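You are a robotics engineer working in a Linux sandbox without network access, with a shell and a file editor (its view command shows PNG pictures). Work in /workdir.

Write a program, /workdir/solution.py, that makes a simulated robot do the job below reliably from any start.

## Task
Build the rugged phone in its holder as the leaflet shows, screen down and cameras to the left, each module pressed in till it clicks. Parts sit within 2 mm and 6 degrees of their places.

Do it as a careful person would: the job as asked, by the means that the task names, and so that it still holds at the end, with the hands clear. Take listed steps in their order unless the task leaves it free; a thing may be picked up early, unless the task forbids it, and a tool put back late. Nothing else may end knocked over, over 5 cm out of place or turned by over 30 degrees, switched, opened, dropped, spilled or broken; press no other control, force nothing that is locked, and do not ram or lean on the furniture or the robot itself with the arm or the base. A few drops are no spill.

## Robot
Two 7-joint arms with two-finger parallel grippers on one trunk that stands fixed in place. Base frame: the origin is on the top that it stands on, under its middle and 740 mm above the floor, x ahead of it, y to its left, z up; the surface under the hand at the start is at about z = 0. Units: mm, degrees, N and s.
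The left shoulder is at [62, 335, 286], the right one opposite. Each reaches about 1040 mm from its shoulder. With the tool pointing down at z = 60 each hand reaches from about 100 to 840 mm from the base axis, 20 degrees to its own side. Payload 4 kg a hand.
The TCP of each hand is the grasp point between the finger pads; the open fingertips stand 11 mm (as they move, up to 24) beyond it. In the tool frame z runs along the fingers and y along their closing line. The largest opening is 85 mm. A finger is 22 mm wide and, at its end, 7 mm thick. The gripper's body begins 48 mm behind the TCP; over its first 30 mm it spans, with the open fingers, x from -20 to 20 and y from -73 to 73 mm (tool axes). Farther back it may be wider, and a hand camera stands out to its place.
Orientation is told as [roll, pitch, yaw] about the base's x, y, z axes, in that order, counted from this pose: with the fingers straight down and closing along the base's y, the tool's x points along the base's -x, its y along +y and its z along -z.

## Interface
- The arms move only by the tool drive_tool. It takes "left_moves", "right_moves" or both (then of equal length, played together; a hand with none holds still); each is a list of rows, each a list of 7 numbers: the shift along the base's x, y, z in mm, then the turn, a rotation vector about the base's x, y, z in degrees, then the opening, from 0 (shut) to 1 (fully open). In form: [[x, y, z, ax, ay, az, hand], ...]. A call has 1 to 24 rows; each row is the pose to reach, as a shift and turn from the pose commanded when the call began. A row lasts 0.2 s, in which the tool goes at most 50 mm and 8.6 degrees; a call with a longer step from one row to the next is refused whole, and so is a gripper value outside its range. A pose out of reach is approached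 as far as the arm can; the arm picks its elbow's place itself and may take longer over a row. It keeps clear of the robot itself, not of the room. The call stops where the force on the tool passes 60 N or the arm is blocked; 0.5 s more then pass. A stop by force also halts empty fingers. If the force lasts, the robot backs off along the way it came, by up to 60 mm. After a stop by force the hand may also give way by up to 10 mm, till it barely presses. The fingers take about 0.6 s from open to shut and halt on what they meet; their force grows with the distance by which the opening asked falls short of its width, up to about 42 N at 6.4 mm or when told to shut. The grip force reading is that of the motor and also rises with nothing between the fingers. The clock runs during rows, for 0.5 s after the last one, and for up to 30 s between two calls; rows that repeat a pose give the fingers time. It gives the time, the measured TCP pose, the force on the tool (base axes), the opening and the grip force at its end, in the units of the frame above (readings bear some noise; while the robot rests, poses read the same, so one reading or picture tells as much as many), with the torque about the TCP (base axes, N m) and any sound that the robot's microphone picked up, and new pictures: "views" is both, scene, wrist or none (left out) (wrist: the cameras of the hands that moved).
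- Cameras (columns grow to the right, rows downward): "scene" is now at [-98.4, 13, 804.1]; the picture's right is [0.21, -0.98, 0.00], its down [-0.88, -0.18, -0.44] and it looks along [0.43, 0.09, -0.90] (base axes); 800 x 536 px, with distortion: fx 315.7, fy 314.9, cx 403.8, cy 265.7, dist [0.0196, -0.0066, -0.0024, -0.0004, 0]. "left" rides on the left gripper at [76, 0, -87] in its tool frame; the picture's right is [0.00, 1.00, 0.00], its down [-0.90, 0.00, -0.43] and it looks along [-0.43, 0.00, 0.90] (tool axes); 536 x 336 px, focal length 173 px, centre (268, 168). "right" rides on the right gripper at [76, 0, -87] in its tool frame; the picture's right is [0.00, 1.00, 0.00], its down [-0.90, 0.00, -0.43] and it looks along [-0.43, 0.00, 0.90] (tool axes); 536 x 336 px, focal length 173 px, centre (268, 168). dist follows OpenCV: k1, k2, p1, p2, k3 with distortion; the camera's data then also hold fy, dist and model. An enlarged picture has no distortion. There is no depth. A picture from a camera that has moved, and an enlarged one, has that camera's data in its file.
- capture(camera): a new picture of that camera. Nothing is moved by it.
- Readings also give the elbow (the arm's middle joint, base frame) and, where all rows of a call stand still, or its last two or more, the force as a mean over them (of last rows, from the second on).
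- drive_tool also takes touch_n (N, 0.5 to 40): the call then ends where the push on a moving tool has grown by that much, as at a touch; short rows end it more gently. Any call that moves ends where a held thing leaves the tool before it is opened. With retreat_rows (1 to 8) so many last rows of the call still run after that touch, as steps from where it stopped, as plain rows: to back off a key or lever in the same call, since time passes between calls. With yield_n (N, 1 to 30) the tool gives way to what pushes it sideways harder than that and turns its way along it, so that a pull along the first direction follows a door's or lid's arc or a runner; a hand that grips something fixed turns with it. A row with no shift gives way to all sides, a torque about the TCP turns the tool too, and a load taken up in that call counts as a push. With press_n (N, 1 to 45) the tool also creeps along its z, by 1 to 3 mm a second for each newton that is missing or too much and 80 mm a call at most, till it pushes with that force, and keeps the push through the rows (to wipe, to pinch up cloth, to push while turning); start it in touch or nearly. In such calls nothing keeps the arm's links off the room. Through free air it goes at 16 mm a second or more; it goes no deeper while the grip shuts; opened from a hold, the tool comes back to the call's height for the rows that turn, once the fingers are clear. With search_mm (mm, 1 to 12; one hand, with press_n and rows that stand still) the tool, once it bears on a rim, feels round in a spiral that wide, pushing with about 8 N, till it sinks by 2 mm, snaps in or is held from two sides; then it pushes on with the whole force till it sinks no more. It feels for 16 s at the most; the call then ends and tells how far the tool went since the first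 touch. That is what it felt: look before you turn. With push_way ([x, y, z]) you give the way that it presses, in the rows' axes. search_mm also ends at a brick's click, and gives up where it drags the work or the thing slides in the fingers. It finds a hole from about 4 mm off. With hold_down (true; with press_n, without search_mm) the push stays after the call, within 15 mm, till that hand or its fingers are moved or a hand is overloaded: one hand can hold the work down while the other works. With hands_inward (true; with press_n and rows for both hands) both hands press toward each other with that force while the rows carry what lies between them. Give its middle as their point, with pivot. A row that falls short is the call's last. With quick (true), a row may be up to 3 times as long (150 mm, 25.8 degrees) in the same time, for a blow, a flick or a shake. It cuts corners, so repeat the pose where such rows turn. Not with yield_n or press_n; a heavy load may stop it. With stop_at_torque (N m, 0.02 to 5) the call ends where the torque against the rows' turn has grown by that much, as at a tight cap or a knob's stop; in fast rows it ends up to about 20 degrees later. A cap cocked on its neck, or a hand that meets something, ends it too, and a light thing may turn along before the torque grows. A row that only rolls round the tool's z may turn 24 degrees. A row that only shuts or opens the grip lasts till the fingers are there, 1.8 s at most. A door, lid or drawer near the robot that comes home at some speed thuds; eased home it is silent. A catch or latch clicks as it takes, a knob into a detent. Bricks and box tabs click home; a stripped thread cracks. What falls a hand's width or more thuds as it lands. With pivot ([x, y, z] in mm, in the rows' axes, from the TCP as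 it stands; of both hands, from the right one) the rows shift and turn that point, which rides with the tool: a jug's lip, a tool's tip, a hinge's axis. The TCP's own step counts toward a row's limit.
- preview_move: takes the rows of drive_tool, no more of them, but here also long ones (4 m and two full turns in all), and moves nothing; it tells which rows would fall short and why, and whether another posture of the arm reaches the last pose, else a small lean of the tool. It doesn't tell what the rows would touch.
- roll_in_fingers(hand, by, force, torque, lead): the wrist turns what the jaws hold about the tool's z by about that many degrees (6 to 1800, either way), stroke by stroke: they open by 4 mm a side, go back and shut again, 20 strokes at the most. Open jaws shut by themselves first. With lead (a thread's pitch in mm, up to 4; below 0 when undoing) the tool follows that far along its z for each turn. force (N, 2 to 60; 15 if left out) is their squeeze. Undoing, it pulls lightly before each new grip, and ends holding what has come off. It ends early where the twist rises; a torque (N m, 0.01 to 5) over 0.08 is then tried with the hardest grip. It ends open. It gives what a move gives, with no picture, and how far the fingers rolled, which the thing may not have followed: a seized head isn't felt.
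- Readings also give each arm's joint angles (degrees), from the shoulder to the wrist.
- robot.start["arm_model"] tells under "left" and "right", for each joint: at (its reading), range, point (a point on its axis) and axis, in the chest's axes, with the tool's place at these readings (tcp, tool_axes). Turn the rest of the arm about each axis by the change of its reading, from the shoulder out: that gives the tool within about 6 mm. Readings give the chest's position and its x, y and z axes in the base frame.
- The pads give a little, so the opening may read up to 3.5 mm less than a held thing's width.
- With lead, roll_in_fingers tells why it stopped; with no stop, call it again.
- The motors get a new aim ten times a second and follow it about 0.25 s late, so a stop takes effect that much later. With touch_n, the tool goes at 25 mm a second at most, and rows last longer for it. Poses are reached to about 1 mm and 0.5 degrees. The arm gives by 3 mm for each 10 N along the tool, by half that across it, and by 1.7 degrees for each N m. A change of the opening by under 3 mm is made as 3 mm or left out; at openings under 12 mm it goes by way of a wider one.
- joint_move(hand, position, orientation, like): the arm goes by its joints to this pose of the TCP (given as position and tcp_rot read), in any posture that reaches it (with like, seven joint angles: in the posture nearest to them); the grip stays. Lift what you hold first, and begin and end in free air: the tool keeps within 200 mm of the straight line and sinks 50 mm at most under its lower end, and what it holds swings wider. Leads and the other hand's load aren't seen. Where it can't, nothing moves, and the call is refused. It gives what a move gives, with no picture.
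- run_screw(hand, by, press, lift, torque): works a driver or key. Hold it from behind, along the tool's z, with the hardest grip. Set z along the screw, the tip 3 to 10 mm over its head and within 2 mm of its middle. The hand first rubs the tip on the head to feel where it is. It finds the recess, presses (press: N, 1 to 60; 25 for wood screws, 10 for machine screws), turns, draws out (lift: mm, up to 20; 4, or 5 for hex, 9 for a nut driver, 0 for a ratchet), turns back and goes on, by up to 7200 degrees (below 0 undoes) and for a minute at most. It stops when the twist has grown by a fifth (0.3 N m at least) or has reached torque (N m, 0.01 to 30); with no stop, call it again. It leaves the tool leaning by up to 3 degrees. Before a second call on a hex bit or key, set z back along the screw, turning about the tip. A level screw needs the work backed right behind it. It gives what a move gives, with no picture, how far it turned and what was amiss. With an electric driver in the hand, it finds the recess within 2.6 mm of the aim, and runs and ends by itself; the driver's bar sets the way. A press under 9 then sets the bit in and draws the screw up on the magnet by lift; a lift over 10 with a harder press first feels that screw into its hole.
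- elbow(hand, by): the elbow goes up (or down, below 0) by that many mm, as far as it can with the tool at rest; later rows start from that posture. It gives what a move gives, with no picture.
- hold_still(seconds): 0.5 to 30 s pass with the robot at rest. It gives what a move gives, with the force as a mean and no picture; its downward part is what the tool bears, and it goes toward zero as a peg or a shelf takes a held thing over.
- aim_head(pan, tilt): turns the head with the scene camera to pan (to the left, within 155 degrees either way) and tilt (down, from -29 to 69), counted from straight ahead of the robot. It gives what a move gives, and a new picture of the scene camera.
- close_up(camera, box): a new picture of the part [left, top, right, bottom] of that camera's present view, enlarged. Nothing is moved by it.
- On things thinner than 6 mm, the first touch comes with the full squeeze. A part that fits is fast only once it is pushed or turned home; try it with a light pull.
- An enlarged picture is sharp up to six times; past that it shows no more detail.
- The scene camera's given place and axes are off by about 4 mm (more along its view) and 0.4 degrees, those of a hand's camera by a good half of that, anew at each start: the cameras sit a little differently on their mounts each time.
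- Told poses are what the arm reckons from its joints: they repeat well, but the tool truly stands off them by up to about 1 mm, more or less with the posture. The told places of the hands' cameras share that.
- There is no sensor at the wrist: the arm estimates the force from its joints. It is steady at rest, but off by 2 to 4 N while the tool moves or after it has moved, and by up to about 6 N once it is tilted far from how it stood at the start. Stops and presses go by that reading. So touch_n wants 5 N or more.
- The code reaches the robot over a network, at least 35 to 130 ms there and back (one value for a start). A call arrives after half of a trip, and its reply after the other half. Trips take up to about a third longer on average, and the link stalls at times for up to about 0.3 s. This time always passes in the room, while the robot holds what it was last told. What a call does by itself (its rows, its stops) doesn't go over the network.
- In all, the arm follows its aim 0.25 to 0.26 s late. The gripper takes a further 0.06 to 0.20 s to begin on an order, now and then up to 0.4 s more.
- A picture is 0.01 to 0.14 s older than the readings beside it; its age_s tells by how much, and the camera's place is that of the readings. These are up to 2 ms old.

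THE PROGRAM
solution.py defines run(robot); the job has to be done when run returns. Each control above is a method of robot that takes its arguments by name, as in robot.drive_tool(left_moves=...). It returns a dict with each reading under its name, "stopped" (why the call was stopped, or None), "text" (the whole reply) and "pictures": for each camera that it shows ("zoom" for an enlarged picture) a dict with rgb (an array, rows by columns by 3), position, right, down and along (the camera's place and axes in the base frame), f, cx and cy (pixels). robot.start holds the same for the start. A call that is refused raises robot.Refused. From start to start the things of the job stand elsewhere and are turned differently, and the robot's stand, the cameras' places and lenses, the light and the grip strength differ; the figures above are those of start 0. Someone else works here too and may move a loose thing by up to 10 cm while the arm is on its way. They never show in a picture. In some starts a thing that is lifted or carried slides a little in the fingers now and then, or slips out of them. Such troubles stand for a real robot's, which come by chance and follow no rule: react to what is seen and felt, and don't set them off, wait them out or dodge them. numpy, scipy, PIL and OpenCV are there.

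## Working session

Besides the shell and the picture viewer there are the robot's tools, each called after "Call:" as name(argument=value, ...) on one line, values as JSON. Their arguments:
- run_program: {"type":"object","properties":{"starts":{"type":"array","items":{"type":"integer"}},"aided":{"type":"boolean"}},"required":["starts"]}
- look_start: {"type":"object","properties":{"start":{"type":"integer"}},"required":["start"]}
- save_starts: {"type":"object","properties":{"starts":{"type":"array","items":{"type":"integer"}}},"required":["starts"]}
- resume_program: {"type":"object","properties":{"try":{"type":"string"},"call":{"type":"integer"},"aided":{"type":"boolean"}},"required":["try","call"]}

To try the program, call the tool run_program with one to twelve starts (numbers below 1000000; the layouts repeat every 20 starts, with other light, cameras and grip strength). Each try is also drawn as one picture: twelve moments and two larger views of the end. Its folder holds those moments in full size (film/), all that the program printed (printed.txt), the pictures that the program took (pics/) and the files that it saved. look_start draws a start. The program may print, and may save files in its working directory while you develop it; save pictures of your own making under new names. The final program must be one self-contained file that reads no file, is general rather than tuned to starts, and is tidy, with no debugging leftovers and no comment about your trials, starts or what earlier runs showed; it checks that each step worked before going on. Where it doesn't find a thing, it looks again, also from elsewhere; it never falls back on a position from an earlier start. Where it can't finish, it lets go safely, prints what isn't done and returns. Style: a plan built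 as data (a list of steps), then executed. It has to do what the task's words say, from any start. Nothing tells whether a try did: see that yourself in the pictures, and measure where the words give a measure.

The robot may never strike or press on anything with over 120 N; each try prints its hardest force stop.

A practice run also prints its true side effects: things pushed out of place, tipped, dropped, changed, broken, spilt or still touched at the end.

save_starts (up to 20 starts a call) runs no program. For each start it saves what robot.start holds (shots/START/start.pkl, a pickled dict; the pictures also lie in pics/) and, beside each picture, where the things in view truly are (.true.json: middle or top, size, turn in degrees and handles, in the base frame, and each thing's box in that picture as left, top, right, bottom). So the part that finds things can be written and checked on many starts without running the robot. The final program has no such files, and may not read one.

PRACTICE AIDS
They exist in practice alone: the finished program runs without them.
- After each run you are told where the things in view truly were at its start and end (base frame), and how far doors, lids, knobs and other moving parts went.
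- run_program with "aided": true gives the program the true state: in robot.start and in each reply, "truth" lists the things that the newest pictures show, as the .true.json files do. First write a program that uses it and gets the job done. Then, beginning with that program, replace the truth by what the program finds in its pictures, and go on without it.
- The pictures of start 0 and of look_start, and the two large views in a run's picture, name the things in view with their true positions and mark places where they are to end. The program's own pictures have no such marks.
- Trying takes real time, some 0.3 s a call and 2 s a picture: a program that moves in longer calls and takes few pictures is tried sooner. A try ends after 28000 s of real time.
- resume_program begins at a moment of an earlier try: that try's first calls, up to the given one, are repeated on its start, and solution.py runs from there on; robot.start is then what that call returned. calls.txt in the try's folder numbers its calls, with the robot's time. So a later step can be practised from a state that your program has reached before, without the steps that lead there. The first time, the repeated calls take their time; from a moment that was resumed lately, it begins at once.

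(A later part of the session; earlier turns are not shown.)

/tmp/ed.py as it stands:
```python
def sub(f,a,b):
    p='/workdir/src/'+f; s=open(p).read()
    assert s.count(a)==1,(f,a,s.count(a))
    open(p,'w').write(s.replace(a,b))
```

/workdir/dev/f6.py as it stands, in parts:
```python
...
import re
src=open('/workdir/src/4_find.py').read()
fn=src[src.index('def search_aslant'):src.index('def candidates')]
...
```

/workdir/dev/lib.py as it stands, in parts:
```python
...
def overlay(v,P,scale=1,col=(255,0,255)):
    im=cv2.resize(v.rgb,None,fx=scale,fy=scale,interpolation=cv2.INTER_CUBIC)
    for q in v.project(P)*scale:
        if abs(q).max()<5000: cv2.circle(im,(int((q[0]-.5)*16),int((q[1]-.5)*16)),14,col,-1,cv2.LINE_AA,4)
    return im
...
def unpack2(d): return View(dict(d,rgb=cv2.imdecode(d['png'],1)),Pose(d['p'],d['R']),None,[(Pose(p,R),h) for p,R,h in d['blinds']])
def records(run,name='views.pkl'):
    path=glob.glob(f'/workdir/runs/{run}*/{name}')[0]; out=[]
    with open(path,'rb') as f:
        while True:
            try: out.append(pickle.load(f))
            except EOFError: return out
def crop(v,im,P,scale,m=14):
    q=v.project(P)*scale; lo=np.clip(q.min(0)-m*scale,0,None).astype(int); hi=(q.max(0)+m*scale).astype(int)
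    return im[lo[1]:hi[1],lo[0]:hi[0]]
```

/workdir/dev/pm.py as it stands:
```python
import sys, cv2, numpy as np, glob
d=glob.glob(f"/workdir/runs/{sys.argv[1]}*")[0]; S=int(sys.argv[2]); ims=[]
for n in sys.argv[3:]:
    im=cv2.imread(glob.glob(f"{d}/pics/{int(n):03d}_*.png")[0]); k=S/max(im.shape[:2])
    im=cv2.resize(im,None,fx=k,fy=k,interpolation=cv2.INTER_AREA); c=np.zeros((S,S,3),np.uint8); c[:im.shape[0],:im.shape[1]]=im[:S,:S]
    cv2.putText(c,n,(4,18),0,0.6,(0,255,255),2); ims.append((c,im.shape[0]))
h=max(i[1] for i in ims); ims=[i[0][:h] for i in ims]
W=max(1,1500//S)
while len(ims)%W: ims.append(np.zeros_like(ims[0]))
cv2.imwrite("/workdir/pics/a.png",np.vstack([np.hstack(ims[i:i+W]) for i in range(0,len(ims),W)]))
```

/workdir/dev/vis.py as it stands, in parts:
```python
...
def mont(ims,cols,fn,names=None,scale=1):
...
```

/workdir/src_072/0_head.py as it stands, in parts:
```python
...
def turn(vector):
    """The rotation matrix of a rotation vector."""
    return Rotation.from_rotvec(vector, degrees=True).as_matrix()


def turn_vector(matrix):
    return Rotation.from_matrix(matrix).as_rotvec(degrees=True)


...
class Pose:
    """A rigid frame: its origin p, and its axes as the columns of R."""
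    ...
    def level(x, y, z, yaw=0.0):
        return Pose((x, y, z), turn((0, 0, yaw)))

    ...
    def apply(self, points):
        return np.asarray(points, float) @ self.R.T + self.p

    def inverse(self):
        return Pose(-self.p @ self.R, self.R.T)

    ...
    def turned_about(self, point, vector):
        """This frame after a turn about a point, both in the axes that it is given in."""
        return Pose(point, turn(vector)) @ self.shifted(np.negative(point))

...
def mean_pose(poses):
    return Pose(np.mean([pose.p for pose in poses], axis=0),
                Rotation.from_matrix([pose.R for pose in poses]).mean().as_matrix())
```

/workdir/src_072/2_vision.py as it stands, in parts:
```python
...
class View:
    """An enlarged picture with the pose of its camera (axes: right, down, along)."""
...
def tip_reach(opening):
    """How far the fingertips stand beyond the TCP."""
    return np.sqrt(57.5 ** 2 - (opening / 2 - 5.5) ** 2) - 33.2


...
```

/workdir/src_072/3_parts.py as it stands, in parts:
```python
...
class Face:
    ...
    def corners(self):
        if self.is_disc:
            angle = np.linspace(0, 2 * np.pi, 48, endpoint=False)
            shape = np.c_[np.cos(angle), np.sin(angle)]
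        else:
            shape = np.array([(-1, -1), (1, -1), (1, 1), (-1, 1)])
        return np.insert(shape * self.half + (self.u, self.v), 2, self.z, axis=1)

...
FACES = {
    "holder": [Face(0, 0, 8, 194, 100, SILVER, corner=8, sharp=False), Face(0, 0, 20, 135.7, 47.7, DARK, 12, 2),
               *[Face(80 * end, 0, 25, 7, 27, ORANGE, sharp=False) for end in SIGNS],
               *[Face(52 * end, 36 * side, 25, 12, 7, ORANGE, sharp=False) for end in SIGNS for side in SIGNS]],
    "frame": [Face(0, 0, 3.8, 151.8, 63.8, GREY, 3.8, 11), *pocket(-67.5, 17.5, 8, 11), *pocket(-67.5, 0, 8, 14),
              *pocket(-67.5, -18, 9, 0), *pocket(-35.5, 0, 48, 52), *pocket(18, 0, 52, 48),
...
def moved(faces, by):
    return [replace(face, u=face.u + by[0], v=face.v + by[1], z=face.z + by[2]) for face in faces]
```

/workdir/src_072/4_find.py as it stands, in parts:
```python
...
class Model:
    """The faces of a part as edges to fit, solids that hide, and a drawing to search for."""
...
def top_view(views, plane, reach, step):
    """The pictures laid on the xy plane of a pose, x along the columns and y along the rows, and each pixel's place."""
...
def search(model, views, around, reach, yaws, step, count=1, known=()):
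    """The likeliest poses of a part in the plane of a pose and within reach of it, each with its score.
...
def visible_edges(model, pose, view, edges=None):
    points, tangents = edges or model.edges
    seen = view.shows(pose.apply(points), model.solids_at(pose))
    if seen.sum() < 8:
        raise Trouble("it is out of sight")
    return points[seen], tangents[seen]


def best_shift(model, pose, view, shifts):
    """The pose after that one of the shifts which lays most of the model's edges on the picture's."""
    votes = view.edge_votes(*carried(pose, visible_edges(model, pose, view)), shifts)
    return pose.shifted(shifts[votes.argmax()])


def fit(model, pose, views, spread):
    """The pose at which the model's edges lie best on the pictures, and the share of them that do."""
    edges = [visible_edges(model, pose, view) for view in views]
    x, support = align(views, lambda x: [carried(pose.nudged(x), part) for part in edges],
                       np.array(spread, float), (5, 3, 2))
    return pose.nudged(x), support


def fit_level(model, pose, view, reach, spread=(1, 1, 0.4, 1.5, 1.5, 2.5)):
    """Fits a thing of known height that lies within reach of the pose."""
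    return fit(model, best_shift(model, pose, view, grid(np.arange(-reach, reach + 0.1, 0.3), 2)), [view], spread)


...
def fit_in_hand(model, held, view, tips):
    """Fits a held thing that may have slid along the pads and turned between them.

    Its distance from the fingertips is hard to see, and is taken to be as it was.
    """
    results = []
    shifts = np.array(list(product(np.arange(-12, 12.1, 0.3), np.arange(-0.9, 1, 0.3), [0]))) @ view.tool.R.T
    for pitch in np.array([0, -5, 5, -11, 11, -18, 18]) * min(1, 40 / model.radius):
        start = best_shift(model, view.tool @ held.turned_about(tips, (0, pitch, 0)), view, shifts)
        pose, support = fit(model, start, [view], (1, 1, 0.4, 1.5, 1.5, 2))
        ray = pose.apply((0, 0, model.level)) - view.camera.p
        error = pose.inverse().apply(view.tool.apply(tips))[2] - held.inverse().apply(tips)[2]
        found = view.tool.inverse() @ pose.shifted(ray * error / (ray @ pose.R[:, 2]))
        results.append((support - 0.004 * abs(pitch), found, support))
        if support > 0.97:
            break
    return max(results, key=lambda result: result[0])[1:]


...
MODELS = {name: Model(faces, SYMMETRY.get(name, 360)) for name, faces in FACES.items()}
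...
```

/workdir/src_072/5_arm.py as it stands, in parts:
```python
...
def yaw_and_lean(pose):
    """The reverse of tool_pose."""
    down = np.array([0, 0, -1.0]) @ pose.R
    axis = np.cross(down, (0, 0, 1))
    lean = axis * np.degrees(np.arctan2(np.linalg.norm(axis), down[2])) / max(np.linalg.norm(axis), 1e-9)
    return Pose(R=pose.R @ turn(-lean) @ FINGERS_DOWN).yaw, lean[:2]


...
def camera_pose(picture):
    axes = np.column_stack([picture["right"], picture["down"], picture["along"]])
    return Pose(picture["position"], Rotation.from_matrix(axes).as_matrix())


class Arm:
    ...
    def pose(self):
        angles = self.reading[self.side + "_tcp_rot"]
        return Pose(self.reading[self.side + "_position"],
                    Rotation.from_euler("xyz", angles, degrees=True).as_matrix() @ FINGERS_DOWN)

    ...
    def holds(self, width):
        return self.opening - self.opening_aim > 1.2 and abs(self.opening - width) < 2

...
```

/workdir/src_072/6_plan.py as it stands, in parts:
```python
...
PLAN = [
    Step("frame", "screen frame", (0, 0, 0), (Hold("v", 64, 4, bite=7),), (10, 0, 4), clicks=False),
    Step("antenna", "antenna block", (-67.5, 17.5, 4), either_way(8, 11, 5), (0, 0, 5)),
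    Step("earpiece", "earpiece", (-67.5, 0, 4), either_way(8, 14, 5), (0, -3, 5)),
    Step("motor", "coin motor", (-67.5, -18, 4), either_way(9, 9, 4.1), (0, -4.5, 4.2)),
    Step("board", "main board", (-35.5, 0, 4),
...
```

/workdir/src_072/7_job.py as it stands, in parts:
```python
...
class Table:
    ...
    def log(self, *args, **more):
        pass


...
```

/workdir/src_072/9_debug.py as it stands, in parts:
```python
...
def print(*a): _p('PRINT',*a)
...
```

```bash
cd /workdir && d=$(ls -d runs/*start149 | tail -1); echo $d; sed -n '/== antenna/,$p' $d/log.txt | cut -c1-220
```

```text
runs/073_start149
== antenna call 63 real 126
134 antenna phone r (277.9 -32.9 20.76 y-45.3 t0.2) s=0.98  
140 antenna first r (162.7 202.6 13.00 y-49.8 t0.0) s=0.81  
143 antenna second r (162.2 202.9 13.62 y-49.8 t0.6) s=0.86 0 
151 antenna gripped r  [-0.28 0.25 25.80 | t0.1] u 0 18 w8.0 g38 F[1 0 0]
   V 87 ['carry_over', 'follow'] [  80.85 -163.06   21.82    0.05] [243.1  39.6  60.8] w 8.0 g 38.3 F [1.2, -0.4, -0.7]
   V 88 ['carry_over', 'follow'] [ -0.18 -11.88   1.     0.05] [242.7  27.6  61.3] w 8.0 g 38.2 F [-0.1, -0.1, -0.5]
157 antenna in hand r (242.2 27.2 35.68 y-44.4 t2.1) s=0.93 [-0.40 -0.10 0.01 | -1.9 0.5 0.9] 
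   V 90 ['go', 'follow'] [-0.4  -0.67  0.    0.05] [242.4  27.2  61. ] w 8.0 g 38.2 F [0.5, -0.9, -1.3]
   V 91 ['go', 'follow'] [ 0.    0.   -4.91  0.05] [242.1  26.9  56.6] w 8.0 g 37.8 F [0.8, -0.8, -0.8]
   V 92 ['go', 'follow'] [ 0.    0.   -5.    0.05] [242.5  27.2  51.3] w 8.0 g 38.0 F [0.6, -0.4, -0.9]
   V 93 ['place', 'settle'] [0.   0.   0.   0.05] [242.5  27.1  51.3] w 8.0 g 38.5 F [0.3, 0.3, -1.0]
162 antenna down r  [0.23 0.10 -0.01 | 0.0 -0.1 0.0] 1.50 w8.0 g38 F[ 0  0 -1]
162 antenna in hand r (242.8 27.4 25.65 y-45.6 t0.9) s=0.85 [-0.02 0.07 -0.00 | 1.0 0.0 -0.3] 
   V 95 ['let_go', 'set_opening'] [0.   0.   0.   0.15] [242.5  27.2  51.3] w 12.8 g 0.0 F [0.1, 0.3, -1.2]
   V 96 ['go', 'follow'] [ 0.   -0.   16.    0.15] [242.   26.9  67.5] w 12.8 g 0.0 F [1.0, -0.8, -1.8]
165 antenna seated r (242.8 27.3 25.00 y-46.2 t1.3) s=0.79 [0.10 0.08 1.00 | -1.2 -0.3 -0.9] 
antenna press [0.2 0.5] 0.1:4snap 0.3:12 
== earpiece call 102 real 164
183 earpiece phone r (278.0 -33.2 21.10 y-45.3 t0.3) s=0.93  
190 earpiece first r (82.7 191.5 13.00 y-51.5 t0.0) s=0.81  
193 earpiece second r (82.1 191.6 13.25 y-50.0 t1.6) s=0.89 0 
205 earpiece gripped r  [3.29 0.13 26.13 | t12.8] v 13 24 w14.0 g19 F[ 0 -1  0]
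   V 127 ['carry_over', 'follow'] [ 115.7  -142.97    5.13    0.12] [200.   45.9  44.2] w 14.0 g 19.0 F [-0.6, -1.8, -1.9]
   V 128 ['carry_over', 'follow'] [ 33.16 -34.07  20.15   0.12] [232.8  11.8  64.4] w 14.0 g 19.3 F [0.1, -1.3, -0.5]
211 earpiece in hand r (230.4 13.8 38.20 y-45.7 t0.7) s=0.91 [-0.12 0.09 -0.03 | 0.1 -0.7 -0.3] 
   V 130 ['go', 'follow'] [ 0.3  -0.32  0.    0.12] [232.9  11.8  64.3] w 14.0 g 19.5 F [0.3, -1.2, -0.3]
   V 131 ['go', 'follow'] [ 0.    0.   -5.02  0.12] [233.3  11.3  59.3] w 14.0 g 19.6 F [-0.8, -1.9, -1.4]
   V 132 ['go', 'follow'] [ 0.    0.   -5.    0.12] [233.2  11.6  54.3] w 14.0 g 19.5 F [-0.5, -1.7, 0.1]
   V 133 ['place', 'settle'] [0.   0.   0.   0.12] [233.2  11.7  54.5] w 14.0 g 19.3 F [0.0, -1.9, 0.2]
217 earpiece down r  [0.23 0.11 -0.12 | -0.2 0.1 -0.2] 4.22 w14.0 g19 F[ 0 -2  0]
217 earpiece in hand r (229.8 15.1 29.39 y-45.0 t18.3) s=0.96 [-1.06 0.00 1.01 | -0.1 18.3 0.2] 
   V 135 ['go', 'follow'] [ 0.   -0.    6.    0.12] [233.   12.   60.8] w 14.0 g 19.4 F [-0.8, -1.1, 0.5]
   V 136 ['go', 'follow'] [-4.98  5.    0.    0.12] [228.9  16.9  60.7] w 14.0 g 18.8 F [0.5, -1.0, 0.9]
   V 137 ['go', 'follow'] [ 0.    0.   -1.43  0.12] [228.   16.7  58.5] w 14.0 g 19.4 F [0.6, -0.8, -0.2]
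   V 138 ['go', 'follow'] [ 0.    0.   -5.    0.12] [228.1  16.5  53.4] w 14.0 g 19.7 F [0.3, 0.1, -0.1]
   V 139 ['place', 'settle'] [0.   0.   0.   0.12] [228.2  16.7  54.3] w 14.0 g 19.5 F [0.3, 0.4, -0.1]
225 earpiece down r  [0.18 0.10 -0.41 | 0.1 -0.1 -0.2] 4.57 w14.0 g20 F[0 0 0]
225 earpiece in hand r (230.3 13.9 28.74 y-45.2 t2.1) s=0.96 [0.07 0.02 -0.10 | 0.1 -1.9 -0.1] 
   V 141 ['let_go', 'set_opening'] [0.   0.   0.   0.22] [228.2  16.7  54.3] w 19.2 g 0.0 F [0.4, 0.3, 0.0]
   V 142 ['go', 'follow'] [ 0.   -0.   16.    0.22] [228.   16.2  70.1] w 19.2 g 0.1 F [0.9, -0.6, -1.0]
228 earpiece seated r (229.7 9.7 25.00 y-11.9 t1.0) s=0.35 [2.50 -3.75 1.00 | 1.0 -0.2 33.4] 
PRINT earpiece: it has not landed on its seat
242 earpiece phone r (278.5 -33.1 20.88 y-45.3 t0.1) s=0.96  
245 earpiece first r (250.0 18.4 37.00 y-45.3 t0.0) s=0.29  
PRINT earpiece: it is not where it was seen
265 earpiece phone l (277.8 -33.7 20.68 y-44.9 t0.0) s=0.96  
268 earpiece first l (238.3 23.2 37.00 y-45.3 t0.0) s=0.41  
271 earpiece second l (242.0 26.0 25.25 y-46.0 t4.4) s=0.46 0 
PRINT earpiece: what lies there is something else
HITS 3 [(1, 167, 17, 26, 138, 0, 0.46), (2, 166, 16, 13, 140, 0, 0.46), (1, 179, 30, 26, 138, 0, 0.46), (1, 179, 30, 26, 138, 0, 0.45)]
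309 earpiece first l (162.1 32.7 26.00 y-42.3 t0.0) s=0.59  
312 earpiece second l (155.3 36.2 19.94 y141.3 t29.8) s=0.51 0 
PRINT earpiece: what lies there is something else
329 earpiece first r (180.4 10.9 13.00 y-40.5 t0.0) s=0.60  
332 earpiece second r (177.3 8.7 13.30 y-44.4 t3.6) s=0.48 2 
PRINT earpiece: what lies there is something else
349 earpiece first r (155.6 41.3 2.00 y-37.3 t0.0) s=0.48  
352 earpiece second r (163.3 36.9 20.32 y132.5 t17.3) s=0.45 0 
PRINT earpiece: what lies there is something else
HITS 4 [(2, 249, -65, 2, 41, 0, 0.61), (2, 259, -75, 2, 47, 0, 0.6), (2, 259, -74, 2, 47, 0, 0.59), (2, 259, -71, 13, 47, 0, 0.57)]
389 earpiece first l (247.1 -67.2 13.00 y41.1 t0.0) s=0.49  
392 earpiece second l (248.1 -67.7 5.94 y44.8 t2.8) s=0.42 2 
PRINT earpiece: what lies there is something else
412 earpiece first r (264.1 -57.1 26.00 y-133.5 t0.0) s=0.59  
414 earpiece second r (262.8 -53.6 50.66 y-135.4 t5.4) s=0.54 2 
PRINT earpiece: what lies there is something else
426 earpiece first r (259.2 -51.7 26.00 y-138.5 t0.0) s=0.55  
429 earpiece second r (241.1 -49.8 6.43 y41.8 t0.9) s=0.30 3 
PRINT earpiece: what lies there is something else
446 earpiece first r (163.4 116.9 2.00 y-132.2 t0.0) s=0.79  
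449 earpiece second r (165.6 116.1 19.62 y-135.3 t8.8) s=0.58 1 
PRINT earpiece: what lies there is something else
survey 467 phone [277.96 -33.63 20.00 | 0.0 0.0 -44.9] 2 17 {'cover': (380, 29, -54), 'coil': (303, -327, 97), 'grip': (438, -342, 98), 'ribbon': (386, -347, 94), 'window': (324, -387, 100), 'speaker': (154, 39, 138), 'c
HITS 7 [(2, 487, 175, 2, 114, 0, 0.72), (2, 466, 196, 2, 119, 0, 0.72), (1, 441, 220, 2, 43, 0, 0.68), (2, 474, 190, 2, 41, 0, 0.68)]
535 earpiece first l (266.6 32.1 2.00 y47.1 t0.0) s=0.61  
538 earpiece second l (265.8 29.9 19.31 y45.1 t2.6) s=0.23 0 
PRINT earpiece: what lies there is something else
REFUSED joint_move it found no way there; nothing moved
STOPPED 553.1 drive_tool ['bring', 'travel', 'go', 'follow', 'drive'] (["right hand out of reach, approached as far as the arm can: row 15 (row 15: the arm would meet the robot's body; short by 3.0 mm and 1.0 degrees)"],
PRINT earpiece: the right arm did not finish a move: out of reach
566 earpiece first l (247.2 -67.3 13.00 y41.1 t0.0) s=0.49  
569 earpiece second l (248.7 -67.0 5.51 y44.4 t1.1) s=0.41 3 
PRINT earpiece: what lies there is something else
586 earpiece first r (190.5 177.0 13.00 y-47.9 t0.0) s=0.32  
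589 earpiece second r (191.5 175.6 10.22 y37.3 t1.1) s=0.26 1 
PRINT earpiece: what lies there is something else
HITS 8 [(2, 217, 20, 13, 134, 0, 0.52), (2, 166, 17, 26, 140, 0, 0.5), (2, 166, 17, 26, 140, 0, 0.49), (1, 163, 16, 26, 138, 0, 0.46)]
614 earpiece first r (221.9 29.8 26.00 y-45.9 t0.0) s=0.73  
617 earpiece second r (214.4 22.6 23.13 y132.6 t3.2) s=0.49 1 
PRINT earpiece: what lies there is something else
640 earpiece phone l (277.8 -33.4 20.42 y-45.0 t0.2) s=0.95  
646 earpiece first l (230.6 9.6 26.00 y-13.7 t0.0) s=0.74  
649 earpiece second l (230.5 9.3 25.73 y-13.5 t5.7) s=0.91 0 
663 earpiece gripped l  [-0.28 -9.02 24.66 | t0.2] u 0 18 w8.0 g38 F[0 2 6]
   V 354 ['carry_over', 'follow'] [-4.02  5.12 12.51  0.05] [223.9   8.   62.8] w 8.0 g 38.2 F [-0.3, 1.0, 0.4]
665 earpiece in hand l (231.0 14.9 37.82 y-45.5 t2.4) s=0.88 [-0.26 1.19 -0.37 | -2.1 -1.1 -0.5] 
   V 356 ['go', 'follow'] [-0.88 -2.08  0.    0.05] [222.6   6.3  62.8] w 8.0 g 38.4 F [-1.2, -0.7, 0.3]
   V 357 ['go', 'follow'] [ 0.    0.   -7.13  0.05] [222.5   6.4  55.2] w 8.0 g 38.1 F [0.5, 1.7, 1.2]
   V 358 ['go', 'follow'] [ 0.    0.   -5.    0.05] [222.2   6.3  50.6] w 8.0 g 37.9 F [-1.7, 1.8, 1.9]
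   V 359 ['place', 'settle'] [0.   0.   0.   0.05] [222.3   5.9  50.4] w 8.0 g 38.0 F [-1.4, 1.1, 0.0]
671 earpiece down l  [-0.24 -0.13 0.28 | 0.1 0.1 0.0] 2.05 w8.0 g38 F[-1  1  0]
671 earpiece in hand l (230.0 13.8 25.68 y-45.0 t0.8) s=0.97 [0.03 -0.12 -0.10 | -0.6 -0.6 0.0] 
   V 361 ['let_go', 'set_opening'] [0.   0.   0.   0.15] [222.3   5.9  50.3] w 12.8 g 0.1 F [-1.3, 1.2, -0.1]
   V 362 ['go', 'follow'] [ 0.    0.   16.    0.15] [222.1   5.9  66.3] w 12.8 g 0.1 F [-1.0, 0.4, -0.5]
674 earpiece seated l (230.0 13.7 25.00 y-46.3 t0.5) s=0.94 [0.42 -0.39 1.00 | 0.5 -0.1 -1.3] 
earpiece press [-0.1 0.7] -0.8:10 -0.6:16 -0.3:24 0.8:30snap 0.9:37 
PRINT Stopped at the coin motor: enough. Not fitted: coin motor, main board, loudspeaker, charge board, card module, copper shield, small camera, medium camera, large camera, cell, bridge ribbon, power link, charging coi
END real 676 rss 373
```

```bash
cd /workdir/dev && cat lib.py | head -60; cat > w1.py <<'E'
from lib import *
import json
st=pickle.load(open('/workdir/runs/073_start149/state_earpiece.pkl','rb')); a=st['arms'][1]
told=mean_pose([Pose(*v) for v in a['told'].values()]); mount=Pose(*a['mount']); phone=Pose(*st['phone'])
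def load(n):
    j=json.load(open(f'/workdir/runs/072_start149/pics/{n:03d}_zoom.json')); j['rgb']=cv2.imread(f'/workdir/runs/072_start149/pics/{n:03d}_zoom.png')[...,::-1]
    tool=camera_pose(j)@told.inverse(); return View(j,tool@mount,tool,[])
for n in (152,166,175,178):
    v=load(n); t=phone.inverse()@v.tool
    print(n,t.p.round(2),np.round(yaw_and_lean(t)[0],1),yaw_and_lean(t)[1].round(1))
    print(t.apply([(x,y,tip_reach(14)) for x in (-11,11) for y in (-13.6,13.6)]).round(1).tolist())
E
python w1.py
```

```text
import glob,pickle,sys
for _f in sorted(glob.glob('/workdir/src/[0-4]_*.py')): exec(compile(open(_f).read(),_f,'exec'))
from vis import save,mont
np.set_printoptions(precision=2, suppress=True, linewidth=170)
def toldcam(p): return Pose(p['position'],np.c_[p['right'],p['down'],p['along']])
def toolof(p): return Pose(p['tcp'],p['R'])
def overlay(v,P,scale=1,col=(255,0,255)):
    im=cv2.resize(v.rgb,None,fx=scale,fy=scale,interpolation=cv2.INTER_CUBIC)
    for q in v.project(P)*scale:
        if abs(q).max()<5000: cv2.circle(im,(int((q[0]-.5)*16),int((q[1]-.5)*16)),14,col,-1,cv2.LINE_AA,4)
    return im
def mounts(S):
    M={}
    for h in('left','right'):
        F=S['fingers_'+h]; told=toolof(F[0]).inverse()@toldcam(F[0])
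        V=[View(p,told) for p in F]
        M[h],sup=calibrate_mount(V,[p['w'] for p in F])
        d=told.inverse()@M[h]
        print(h,'told',told.p,'fit',M[h].p,turn_vector(d.R),sup)
    return M
def unpack(d): return View(d,Pose(d['p'],d['R']),None,[(Pose(p,R),h) for p,R,h in d['blinds']])
def unpack2(d): return View(dict(d,rgb=cv2.imdecode(d['png'],1)),Pose(d['p'],d['R']),None,[(Pose(p,R),h) for p,R,h in d['blinds']])
def records(run,name='views.pkl'):
    path=glob.glob(f'/workdir/runs/{run}*/{name}')[0]; out=[]
    with open(path,'rb') as f:
        while True:
            try: out.append(pickle.load(f))
            except EOFError: return out
def crop(v,im,P,scale,m=14):
    q=v.project(P)*scale; lo=np.clip(q.min(0)-m*scale,0,None).astype(int); hi=(q.max(0)+m*scale).astype(int)
    return im[lo[1]:hi[1],lo[0]:hi[0]]Traceback (most recent call last):
  File "/workdir/dev/w1.py", line 9, in <module>
    v=load(n); t=phone.inverse()@v.tool
  File "/workdir/dev/w1.py", line 7, in load
    tool=camera_pose(j)@told.inverse(); return View(j,tool@mount,tool,[])
         ^^^^^^^^^^^
NameError: name 'camera_pose' is not defined. Did you mean: 'camera_faces'?
```

```bash
cd /workdir/dev && sed -i 's/^import json/import json\nfor _f in sorted(glob.glob("\/workdir\/src\/[5-7]_*.py")): exec(compile(open(_f).read(),_f,"exec"))/' w1.py && cat >> w1.py <<'E'
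m=Model(moved(FACES['frame'],(0,0,0)))
for n in (166,175,178,189,192,210,213):
    v=load(n)
    best=max(((lambda r:(r[1],r[0]))(fit_level(m,phone@Pose.level(0,0,0,y),v,5,(2,2,2,3,3,3))) for y in (-3,0,3)),key=lambda r:r[0])
    d=phone.inverse()@best[1]; print(n,round(best[0],2),d.p,turn_vector(d.R))
E
python w1.py; cd ..; python dev/pm.py 072_start149 750 149 152 166 175
```

```text
152 [-295.15   19.06   38.34] -6.4 [ 0.2 12.8]
[[-291.4, 4.8, 12.3], [-288.3, 31.9, 12.2], [-312.7, 7.2, 17.2], [-309.6, 34.3, 17.0]]
166 [-63.45  -1.85  45.86] 0.3 [ 0.1 12.5]
[[-57.9, -15.5, 19.8], [-58.1, 11.7, 19.7], [-79.4, -15.6, 24.6], [-79.5, 11.6, 24.5]]
175 [-68.64  -1.29  34.32] 0.2 [ 0.3 -1.1]
[[-57.1, -15.0, 10.3], [-57.2, 12.2, 10.2], [-79.1, -15.1, 9.9], [-79.2, 12.1, 9.8]]
178 [-68.73  -2.71  50.  ] 0.2 [ 0.3 -1.1]
[[-57.2, -16.4, 26.0], [-57.3, 10.8, 25.9], [-79.2, -16.5, 25.6], [-79.3, 10.7, 25.4]]
166 0.31 [0.82 2.77 1.75] [ 3.75 -1.81  1.22]
175 0.29 [-0.3   2.89  1.31] [ 1.22 -0.95  3.81]
178 0.52 [-0.46  2.34  3.33] [ 1.25 -0.77  3.  ]
189 0.77 [0.74 2.74 2.22] [ 1.04 -0.02  2.56]
192 0.82 [0.43 2.78 2.81] [ 1.72 -0.73  2.67]
210 0.95 [-2.49 -1.45  0.39] [ 1.43 -0.81  2.95]
213 0.95 [-2.54 -1.3   0.49] [ 1.6  -0.94  2.96]
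```

View /workdir/pics/a.png

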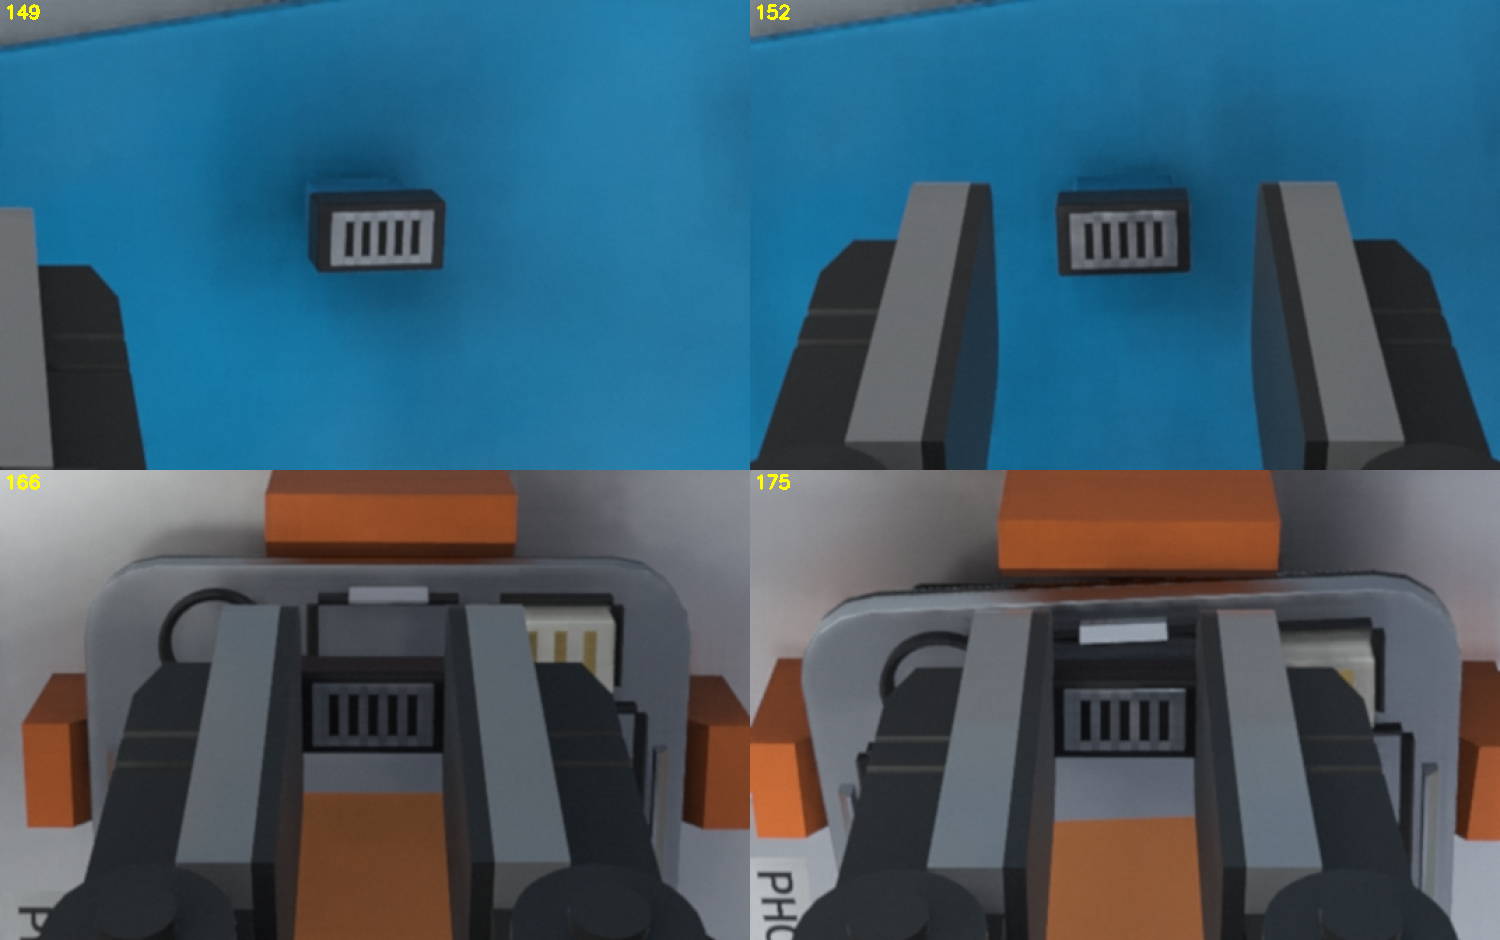

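```bash
cd /workdir && cat > dev/w2.py <<'E'
import glob,re
n=0
for f in sorted(glob.glob('/workdir/runs/0[4-7]*/log.txt')):
    r=f.split('/')[3]
    if r[:3] not in ('046','048','051','055','061','065','071','073'): continue
    L=open(f).read().split('\n')
    for i,l in enumerate(L):
        m=re.match(r'(\d+) (\w+) in hand (\w) .* s=([\d.]+) \[(.*) \| (.*)\]',l)
        if m:
            n+=1
            rv=list(map(float,m[6].split()))
            if max(abs(rv[0]),abs(rv[1]))>7:
                nxt=[re.sub(r'\(.*\) ','',x)[:60] for x in L[i+1:i+12] if ' in hand ' in x or 'seated' in x]
                k=next((j for j,x in enumerate(nxt) if 'seated' in x),0)
                print(r,m[1],m[2],m[4],m[5],'|',m[6],'=>',[x.split(' ',2)[2] for x in nxt[k:k+1]])
print(n)
E
python dev/w2.py
```

```text
048_start83 456 charge 0.91 -0.58 -0.32 0.47 | -11.8 -0.6 1.6 => ['seated l s=0.61 [0.57 -0.13 1.00 | 0.4 -0.7 0.4] ']
055_start111 469 charge 0.67 -0.48 -2.64 0.51 | -9.8 0.2 0.6 => ['seated r s=0.90 [-0.39 -0.14 1.00 | 1.4 2.8 1.0] ']
061_start123 454 charge 0.85 -0.34 -0.49 0.99 | -18.8 0.0 -0.2 => ['seated l s=0.77 [-1.40 1.26 1.00 | 2.2 0.6 -0.5] ']
071_start143 498 charge 0.85 -0.02 -0.36 0.08 | -11.8 -0.1 -0.3 => ['seated l s=0.84 [-0.20 -0.54 1.00 | 1.0 0.5 0.3] ']
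071_start147 934 link 1.00 1.55 -0.04 1.82 | 0.2 -14.4 0.1 => ['seated r s=0.84 [-0.14 -0.06 1.00 | -0.1 -0.4 -0.2]']
071_start147 946 link 0.76 -1.84 0.02 -1.27 | 0.2 13.1 -0.0 => ['seated r s=0.84 [-0.14 -0.06 1.00 | -0.1 -0.4 -0.2]']
073_start149 217 earpiece 0.96 -1.06 0.00 1.01 | -0.1 18.3 0.2 => ['seated r s=0.35 [2.50 -3.75 1.00 | 1.0 -0.2 33.']
3257
```

```bash
cd /workdir && sed -i "s/0\[4-7\]\*/0*/; s/    if r\[:3\] not in.*/    pass/" dev/w2.py && python dev/w2.py | cut -c1-170; cat > dev/w3.py <<'E'
from lib import *
ims=[];names=[]
for run,part in (('048_start83','charge'),('055_start111','charge'),('061_start123','charge'),('071_start143','charge'),('071_start147','link'),('073_start149','earpiece')):
    try: R=[r for r in records(run) if r['part']==part and r['tag']=='in hand'][:3]
    except Exception as e: print(run,e); continue
    for r in R+[R[-1]]*(3-len(R)):
        m=MODELS[part]; pose=Pose(r['p'],r['R']); v=unpack2(r['views'][0])
        im=crop(v,overlay(v,pose.apply(visible_edges(m,pose,v)[0]),2),m.corners(pose),2,16)
        k=330/max(im.shape[:2]); ims.append(cv2.resize(im,None,fx=k,fy=k,interpolation=cv2.INTER_AREA)); names.append(f"{run[-3:]} {r['t']:.0f} {r['support']:.2f} t{pose.tilt:.0f}")
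mont(ims,6,'../pics/a.png',names)
E
cd dev; python w3.py
```

```text
017_start0 364 charge 0.70 -0.29 -0.84 0.35 | -17.6 -0.4 -0.6 => ['seated r s=0.76 [0.84 3.26 1.00 | -0.6 -0.4 -3.6]']
017_start0 369 charge 0.77 0.07 -2.08 0.80 | -12.3 -0.3 0.4 => ['seated r s=0.76 [0.84 3.26 1.00 | -0.6 -0.4 -3.6]']
023_start26 1198 grip 0.94 -2.75 0.22 0.54 | -1.1 11.4 1.0 => ['seated r s=0.99 [2.60 -0.09 1.00 | 0.2 -0.5 -0.4] ']
035_start47 896 link 0.97 0.95 -0.00 1.10 | -0.2 -8.9 0.1 => ['seated r s=1.00 [0.14 -0.10 1.00 | -0.2 -0.9 -0.2] ']
035_start47 908 link 1.00 -1.14 0.04 -0.97 | 0.4 9.2 0.2 => ['seated r s=1.00 [0.14 -0.10 1.00 | -0.2 -0.9 -0.2] ']
035_start51 449 charge 0.82 0.03 0.89 0.18 | 9.4 -2.9 -0.2 => ['seated r s=0.96 [-0.31 0.20 1.00 | 0.8 -0.8 0.7] ']
035_start51 462 charge 0.90 0.04 -1.26 0.03 | -7.9 -1.9 0.9 => ['seated r s=0.96 [-0.31 0.20 1.00 | 0.8 -0.8 0.7] ']
038_start55 794 cell 0.63 -2.99 0.09 0.50 | -0.2 9.2 -0.8 => ['seated r s=0.72 [0.50 -0.15 1.00 | -0.8 -0.9 0.1] ']
048_start83 456 charge 0.91 -0.58 -0.32 0.47 | -11.8 -0.6 1.6 => ['seated l s=0.61 [0.57 -0.13 1.00 | 0.4 -0.7 0.4] ']
054_start0 310 board 0.84 0.07 0.74 3.21 | 7.9 -1.2 0.6 => ['seated r s=0.85 [-0.14 0.02 1.00 | 0.1 0.1 -0.2] ']
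054_start11 915 cover 0.65 -1.73 -1.31 0.15 | -7.5 1.4 -1.3 => ['seated l s=0.95 [0.34 -0.11 1.00 | -0.1 0.0 0.3] ']
055_start111 469 charge 0.67 -0.48 -2.64 0.51 | -9.8 0.2 0.6 => ['seated r s=0.90 [-0.39 -0.14 1.00 | 1.4 2.8 1.0] ']
061_start123 454 charge 0.85 -0.34 -0.49 0.99 | -18.8 0.0 -0.2 => ['seated l s=0.77 [-1.40 1.26 1.00 | 2.2 0.6 -0.5] ']
063_start113 1606 reader 1.00 -0.27 0.60 -0.00 | 2.7 -7.2 0.1 => ['seated l s=1.00 [-0.02 -0.09 1.00 | -0.1 0.7 0.5']
071_start143 498 charge 0.85 -0.02 -0.36 0.08 | -11.8 -0.1 -0.3 => ['seated l s=0.84 [-0.20 -0.54 1.00 | 1.0 0.5 0.3] ']
071_start147 934 link 1.00 1.55 -0.04 1.82 | 0.2 -14.4 0.1 => ['seated r s=0.84 [-0.14 -0.06 1.00 | -0.1 -0.4 -0.2]']
071_start147 946 link 0.76 -1.84 0.02 -1.27 | 0.2 13.1 -0.0 => ['seated r s=0.84 [-0.14 -0.06 1.00 | -0.1 -0.4 -0.2]']
073_start149 217 earpiece 0.96 -1.06 0.00 1.01 | -0.1 18.3 0.2 => ['seated r s=0.35 [2.50 -3.75 1.00 | 1.0 -0.2 33.']
5660
```

View /workdir/pics/a.png

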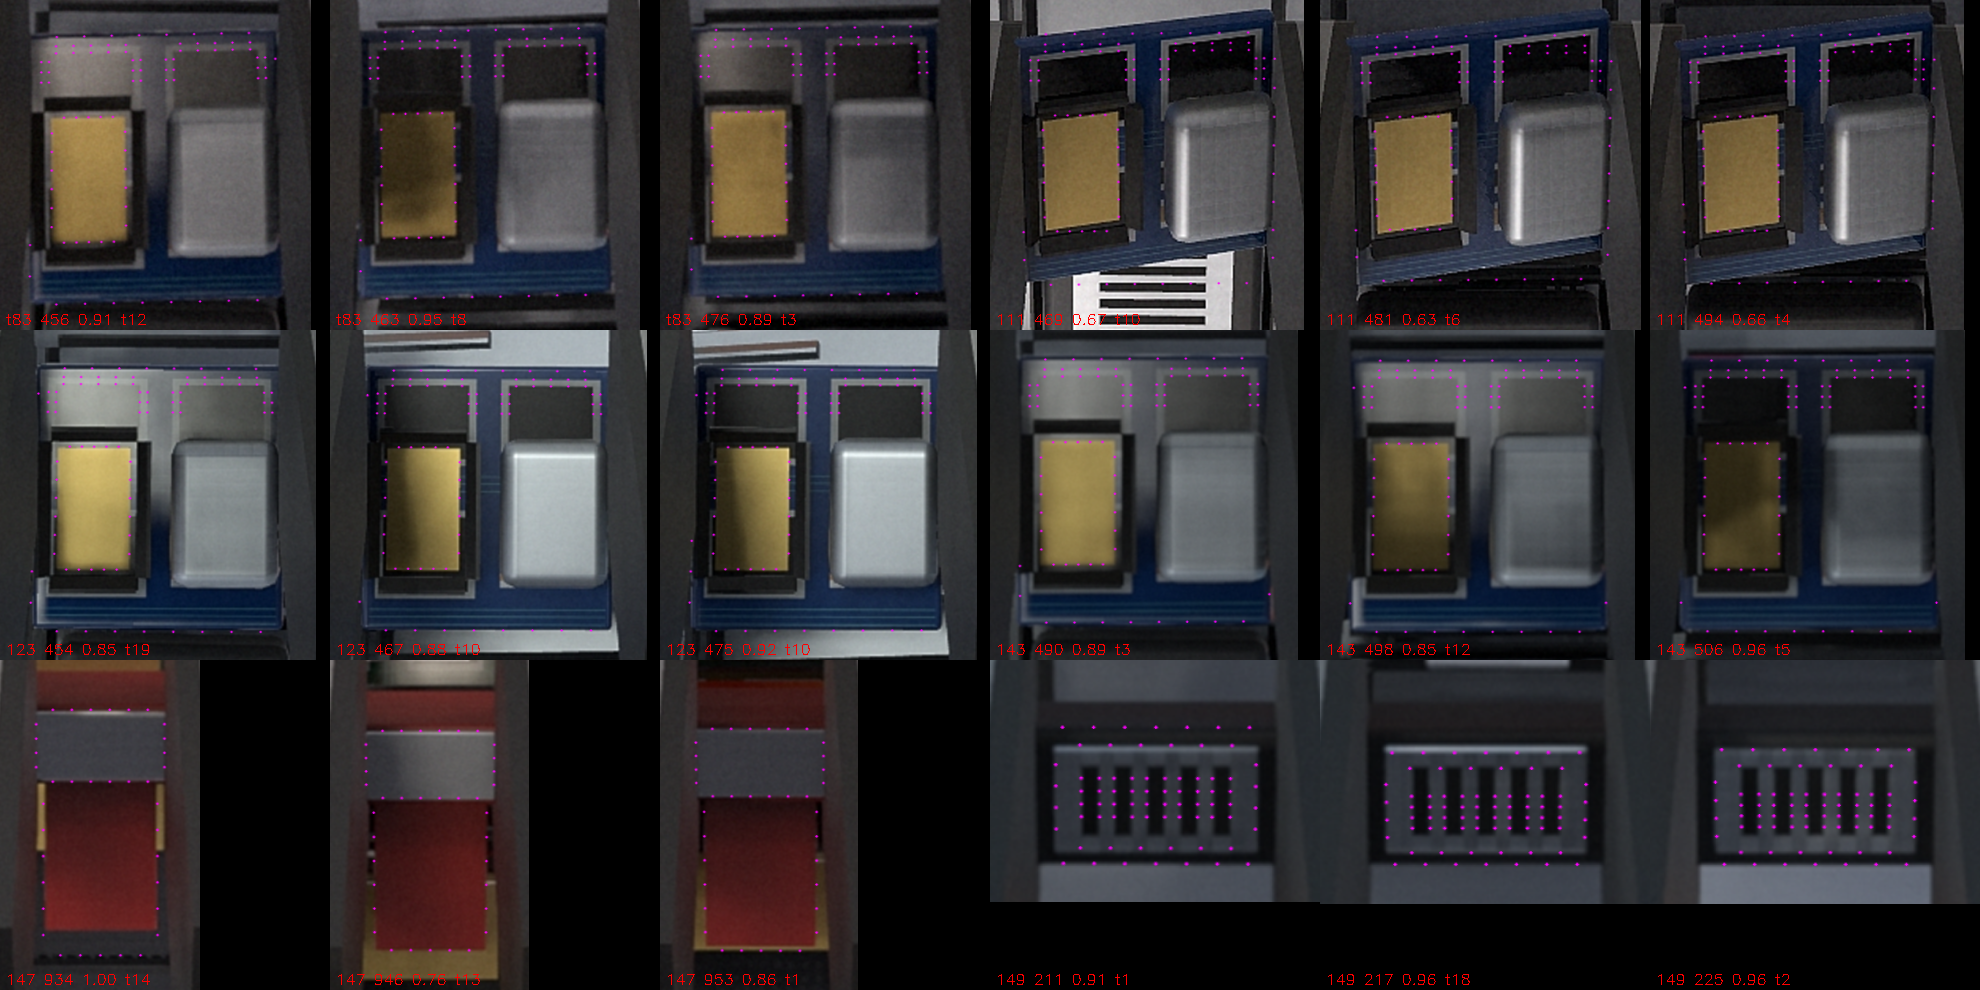

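```bash
cd /workdir/dev && cat > w4.py <<'E'
from lib import *
import re
for _f in sorted(glob.glob("/workdir/src/[5-7]_*.py")): exec(compile(open(_f).read(),_f,"exec"))
for f in sorted(glob.glob('/workdir/runs/0*/log.txt')):
    run=f.split('/')[3]
    L=open(f).read().split('\n'); R=None
    for i,l in enumerate(L):
        m=re.match(r'(\d+) (\w+) in hand (\w) .* s=([\d.]+) \[(.*) \| (.*)\]',l)
        if not m: continue
        rv=list(map(float,m[6].split())); p=list(map(float,m[5].split()))
        if max(abs(rv[0]),abs(rv[1]))<5.5: continue
        try: R=R or records(run)
        except Exception: print(run,'no views'); break
        r=[r for r in R if r['tag']=='in hand' and abs(r['t']-int(m[1]))<0.6][0]
        if 'tool' not in r: continue
        model=MODELS[m[2]]; step=[s for s in PLAN if s.part==m[2]][0]
        view=unpack2(r['views'][0]); view.tool=Pose(*r['tool'])
        held=view.tool.inverse()@Pose(r['p'],r['R'])@Pose(p,turn(rv)).inverse()
        h=step.holds[0]; tips=held.apply((*h.at,h.top-h.bite))
        shifts = np.array(list(product(np.arange(-12, 12.1, 0.3), np.arange(-0.9, 1, 0.3), [0]))) @ view.tool.R.T
        out=[]
        for pitch in np.array([-18,-11,-5,0,5,11,18]) * min(1, 40 / model.radius):
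            start = best_shift(model, view.tool @ held.turned_about(tips, (0, pitch, 0)), view, shifts)
            pose, support = fit(model, start, [view], (1, 1, 0.4, 1.5, 1.5, 2))
            out.append('%.2f/%.2f'%(support,search(model,[view],pose,0,(0,),0.8*model.grain)[0][0]))
        print(run,m[1],m[2].ljust(8),rv,*out)
E
python w4.py
```

```text
Traceback (most recent call last):
  File "/workdir/dev/w4.py", line 10, in <module>
    rv=list(map(float,m[6].split())); p=list(map(float,m[5].split()))
                                        ~~~~^^^^^^^^^^^^^^^^^^^^^^^^^
ValueError: could not convert string to float: '|'
```

```bash
cd /workdir/dev && sed -i "s/if not m: continue/if not m or '|' in m[5]: continue/" w4.py && python w4.py
```

```text
017_start0 no views
022_start9 no views
023_start26 no views
035_start43 no views
035_start47 896 link     [-0.2, -8.9, 0.1] 0.57/0.59 0.97/0.62 0.89/0.63 0.92/0.65 0.84/0.68 0.70/0.62 0.78/0.46
035_start47 908 link     [0.4, 9.2, 0.2] 0.55/0.24 0.54/0.57 0.57/0.60 0.81/0.65 0.81/0.69 1.00/0.70 0.86/0.65
035_start51 no views
038_start55 794 cell     [-0.2, 9.2, -0.8] 0.50/0.53 0.48/0.59 0.55/0.63 0.53/0.68 0.50/0.65 0.58/0.62 0.37/0.56
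038_start55 806 cell     [0.3, -6.9, 0.7] 0.51/0.51 0.64/0.65 0.41/0.66 0.57/0.61 0.54/0.59 0.53/0.58 0.21/0.49
048_start83 456 charge   [-11.8, -0.6, 1.6] 0.88/0.63 0.88/0.64 0.87/0.63 0.85/0.63 0.81/0.61 0.46/0.31 0.46/0.31
048_start83 463 charge   [6.2, 0.0, -0.1] 0.65/0.59 0.86/0.67 0.86/0.67 0.93/0.67 0.95/0.67 0.90/0.67 0.90/0.66
054_start0 310 board    [7.9, -1.2, 0.6] 0.41/0.53 0.45/0.49 0.60/0.60 0.61/0.63 0.81/0.65 0.56/0.64 0.46/0.57
054_start11 915 cover    [-7.5, 1.4, -1.3] 0.46/0.45 0.44/0.47 0.41/0.46 0.67/0.57 0.51/0.57 0.28/0.46 0.28/0.41
055_start111 469 charge   [-9.8, 0.2, 0.6] 0.56/0.49 0.67/0.53 0.61/0.55 0.56/0.55 0.60/0.54 0.53/0.46 0.49/0.40
055_start111 481 charge   [5.5, 0.1, -0.0] 0.54/0.59 0.66/0.60 0.64/0.61 0.61/0.61 0.64/0.60 0.58/0.57 0.54/0.50
061_start123 454 charge   [-18.8, 0.0, -0.2] 0.82/0.60 0.81/0.60 0.78/0.59 0.67/0.59 0.79/0.60 0.70/0.57 0.63/0.54
063_start113 1606 reader   [2.7, -7.2, 0.1] 0.33/0.40 0.54/0.44 0.54/0.52 0.74/0.64 0.98/0.77 0.98/0.77 0.59/0.65
071_start141 200 frame    [6.5, -0.4, -0.6] 0.44/0.59 0.58/0.61 0.95/0.81 0.94/0.81 0.94/0.81 0.53/0.67 0.34/0.54
071_start143 498 charge   [-11.8, -0.1, -0.3] 0.79/0.58 0.84/0.58 0.79/0.57 0.78/0.57 0.81/0.56 0.70/0.51 0.67/0.50
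071_start147 934 link     [0.2, -14.4, 0.1] 0.95/0.66 1.00/0.67 0.86/0.68 0.95/0.72 0.86/0.72 0.70/0.39 0.68/0.52
071_start147 946 link     [0.2, 13.1, -0.0] 0.47/0.33 0.58/0.39 0.54/0.68 0.54/0.68 0.65/0.68 0.76/0.69 0.70/0.71
073_start149 217 earpiece [-0.1, 18.3, 0.2] 0.77/0.76 0.81/0.77 0.84/0.78 0.84/0.77 0.82/0.71 0.86/0.64 0.95/0.68
```

```bash
cd /workdir/dev && python - <<'E'
from ed import sub
sub('4_find.py','support - 0.004 * abs(pitch)','support - 0.012 * abs(pitch)')
E
cat > w5.py <<'E'
from lib import *
ims=[];names=[];done=set()
for f in sorted(glob.glob('/workdir/runs/0*/scans.pkl'))[::-1]:
    run=f.split('/')[3]; n=int(run.split('start')[1])
    if n%20 in done or not glob.glob(f'/workdir/runs/{run}/state_frame.pkl'): continue
    with open(f,'rb') as h: r=pickle.load(h)
    phone=Pose(*pickle.load(open(f'/workdir/runs/{run}/state_frame.pkl','rb'))['phone'])
    V=[unpack2(v) for a in r['areas'] for v in a[0]]
    plane=phone@Pose((80,130,-20))
    im,_=top_view(V,plane,np.array([440,180]),2.4); im=np.ascontiguousarray(im[::-1].astype(np.uint8))
    for v in (100,150,200,250): cv2.line(im,(0,int((310-v)/2.4)),(im.shape[1],int((310-v)/2.4)),(255,0,255) if v==200 else (0,255,0),1)
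    for u in (-200,0,200,400): cv2.line(im,(int((u+360)/2.4),0),(int((u+360)/2.4),8),(255,0,0),2)
    done.add(n%20); ims.append((n%20,im))
ims.sort(key=lambda x:x[0])
mont([i[1] for i in ims],4,'../pics/a.png',[str(i[0]) for i in ims])
E
python w5.py
```

```text
(no output)
```

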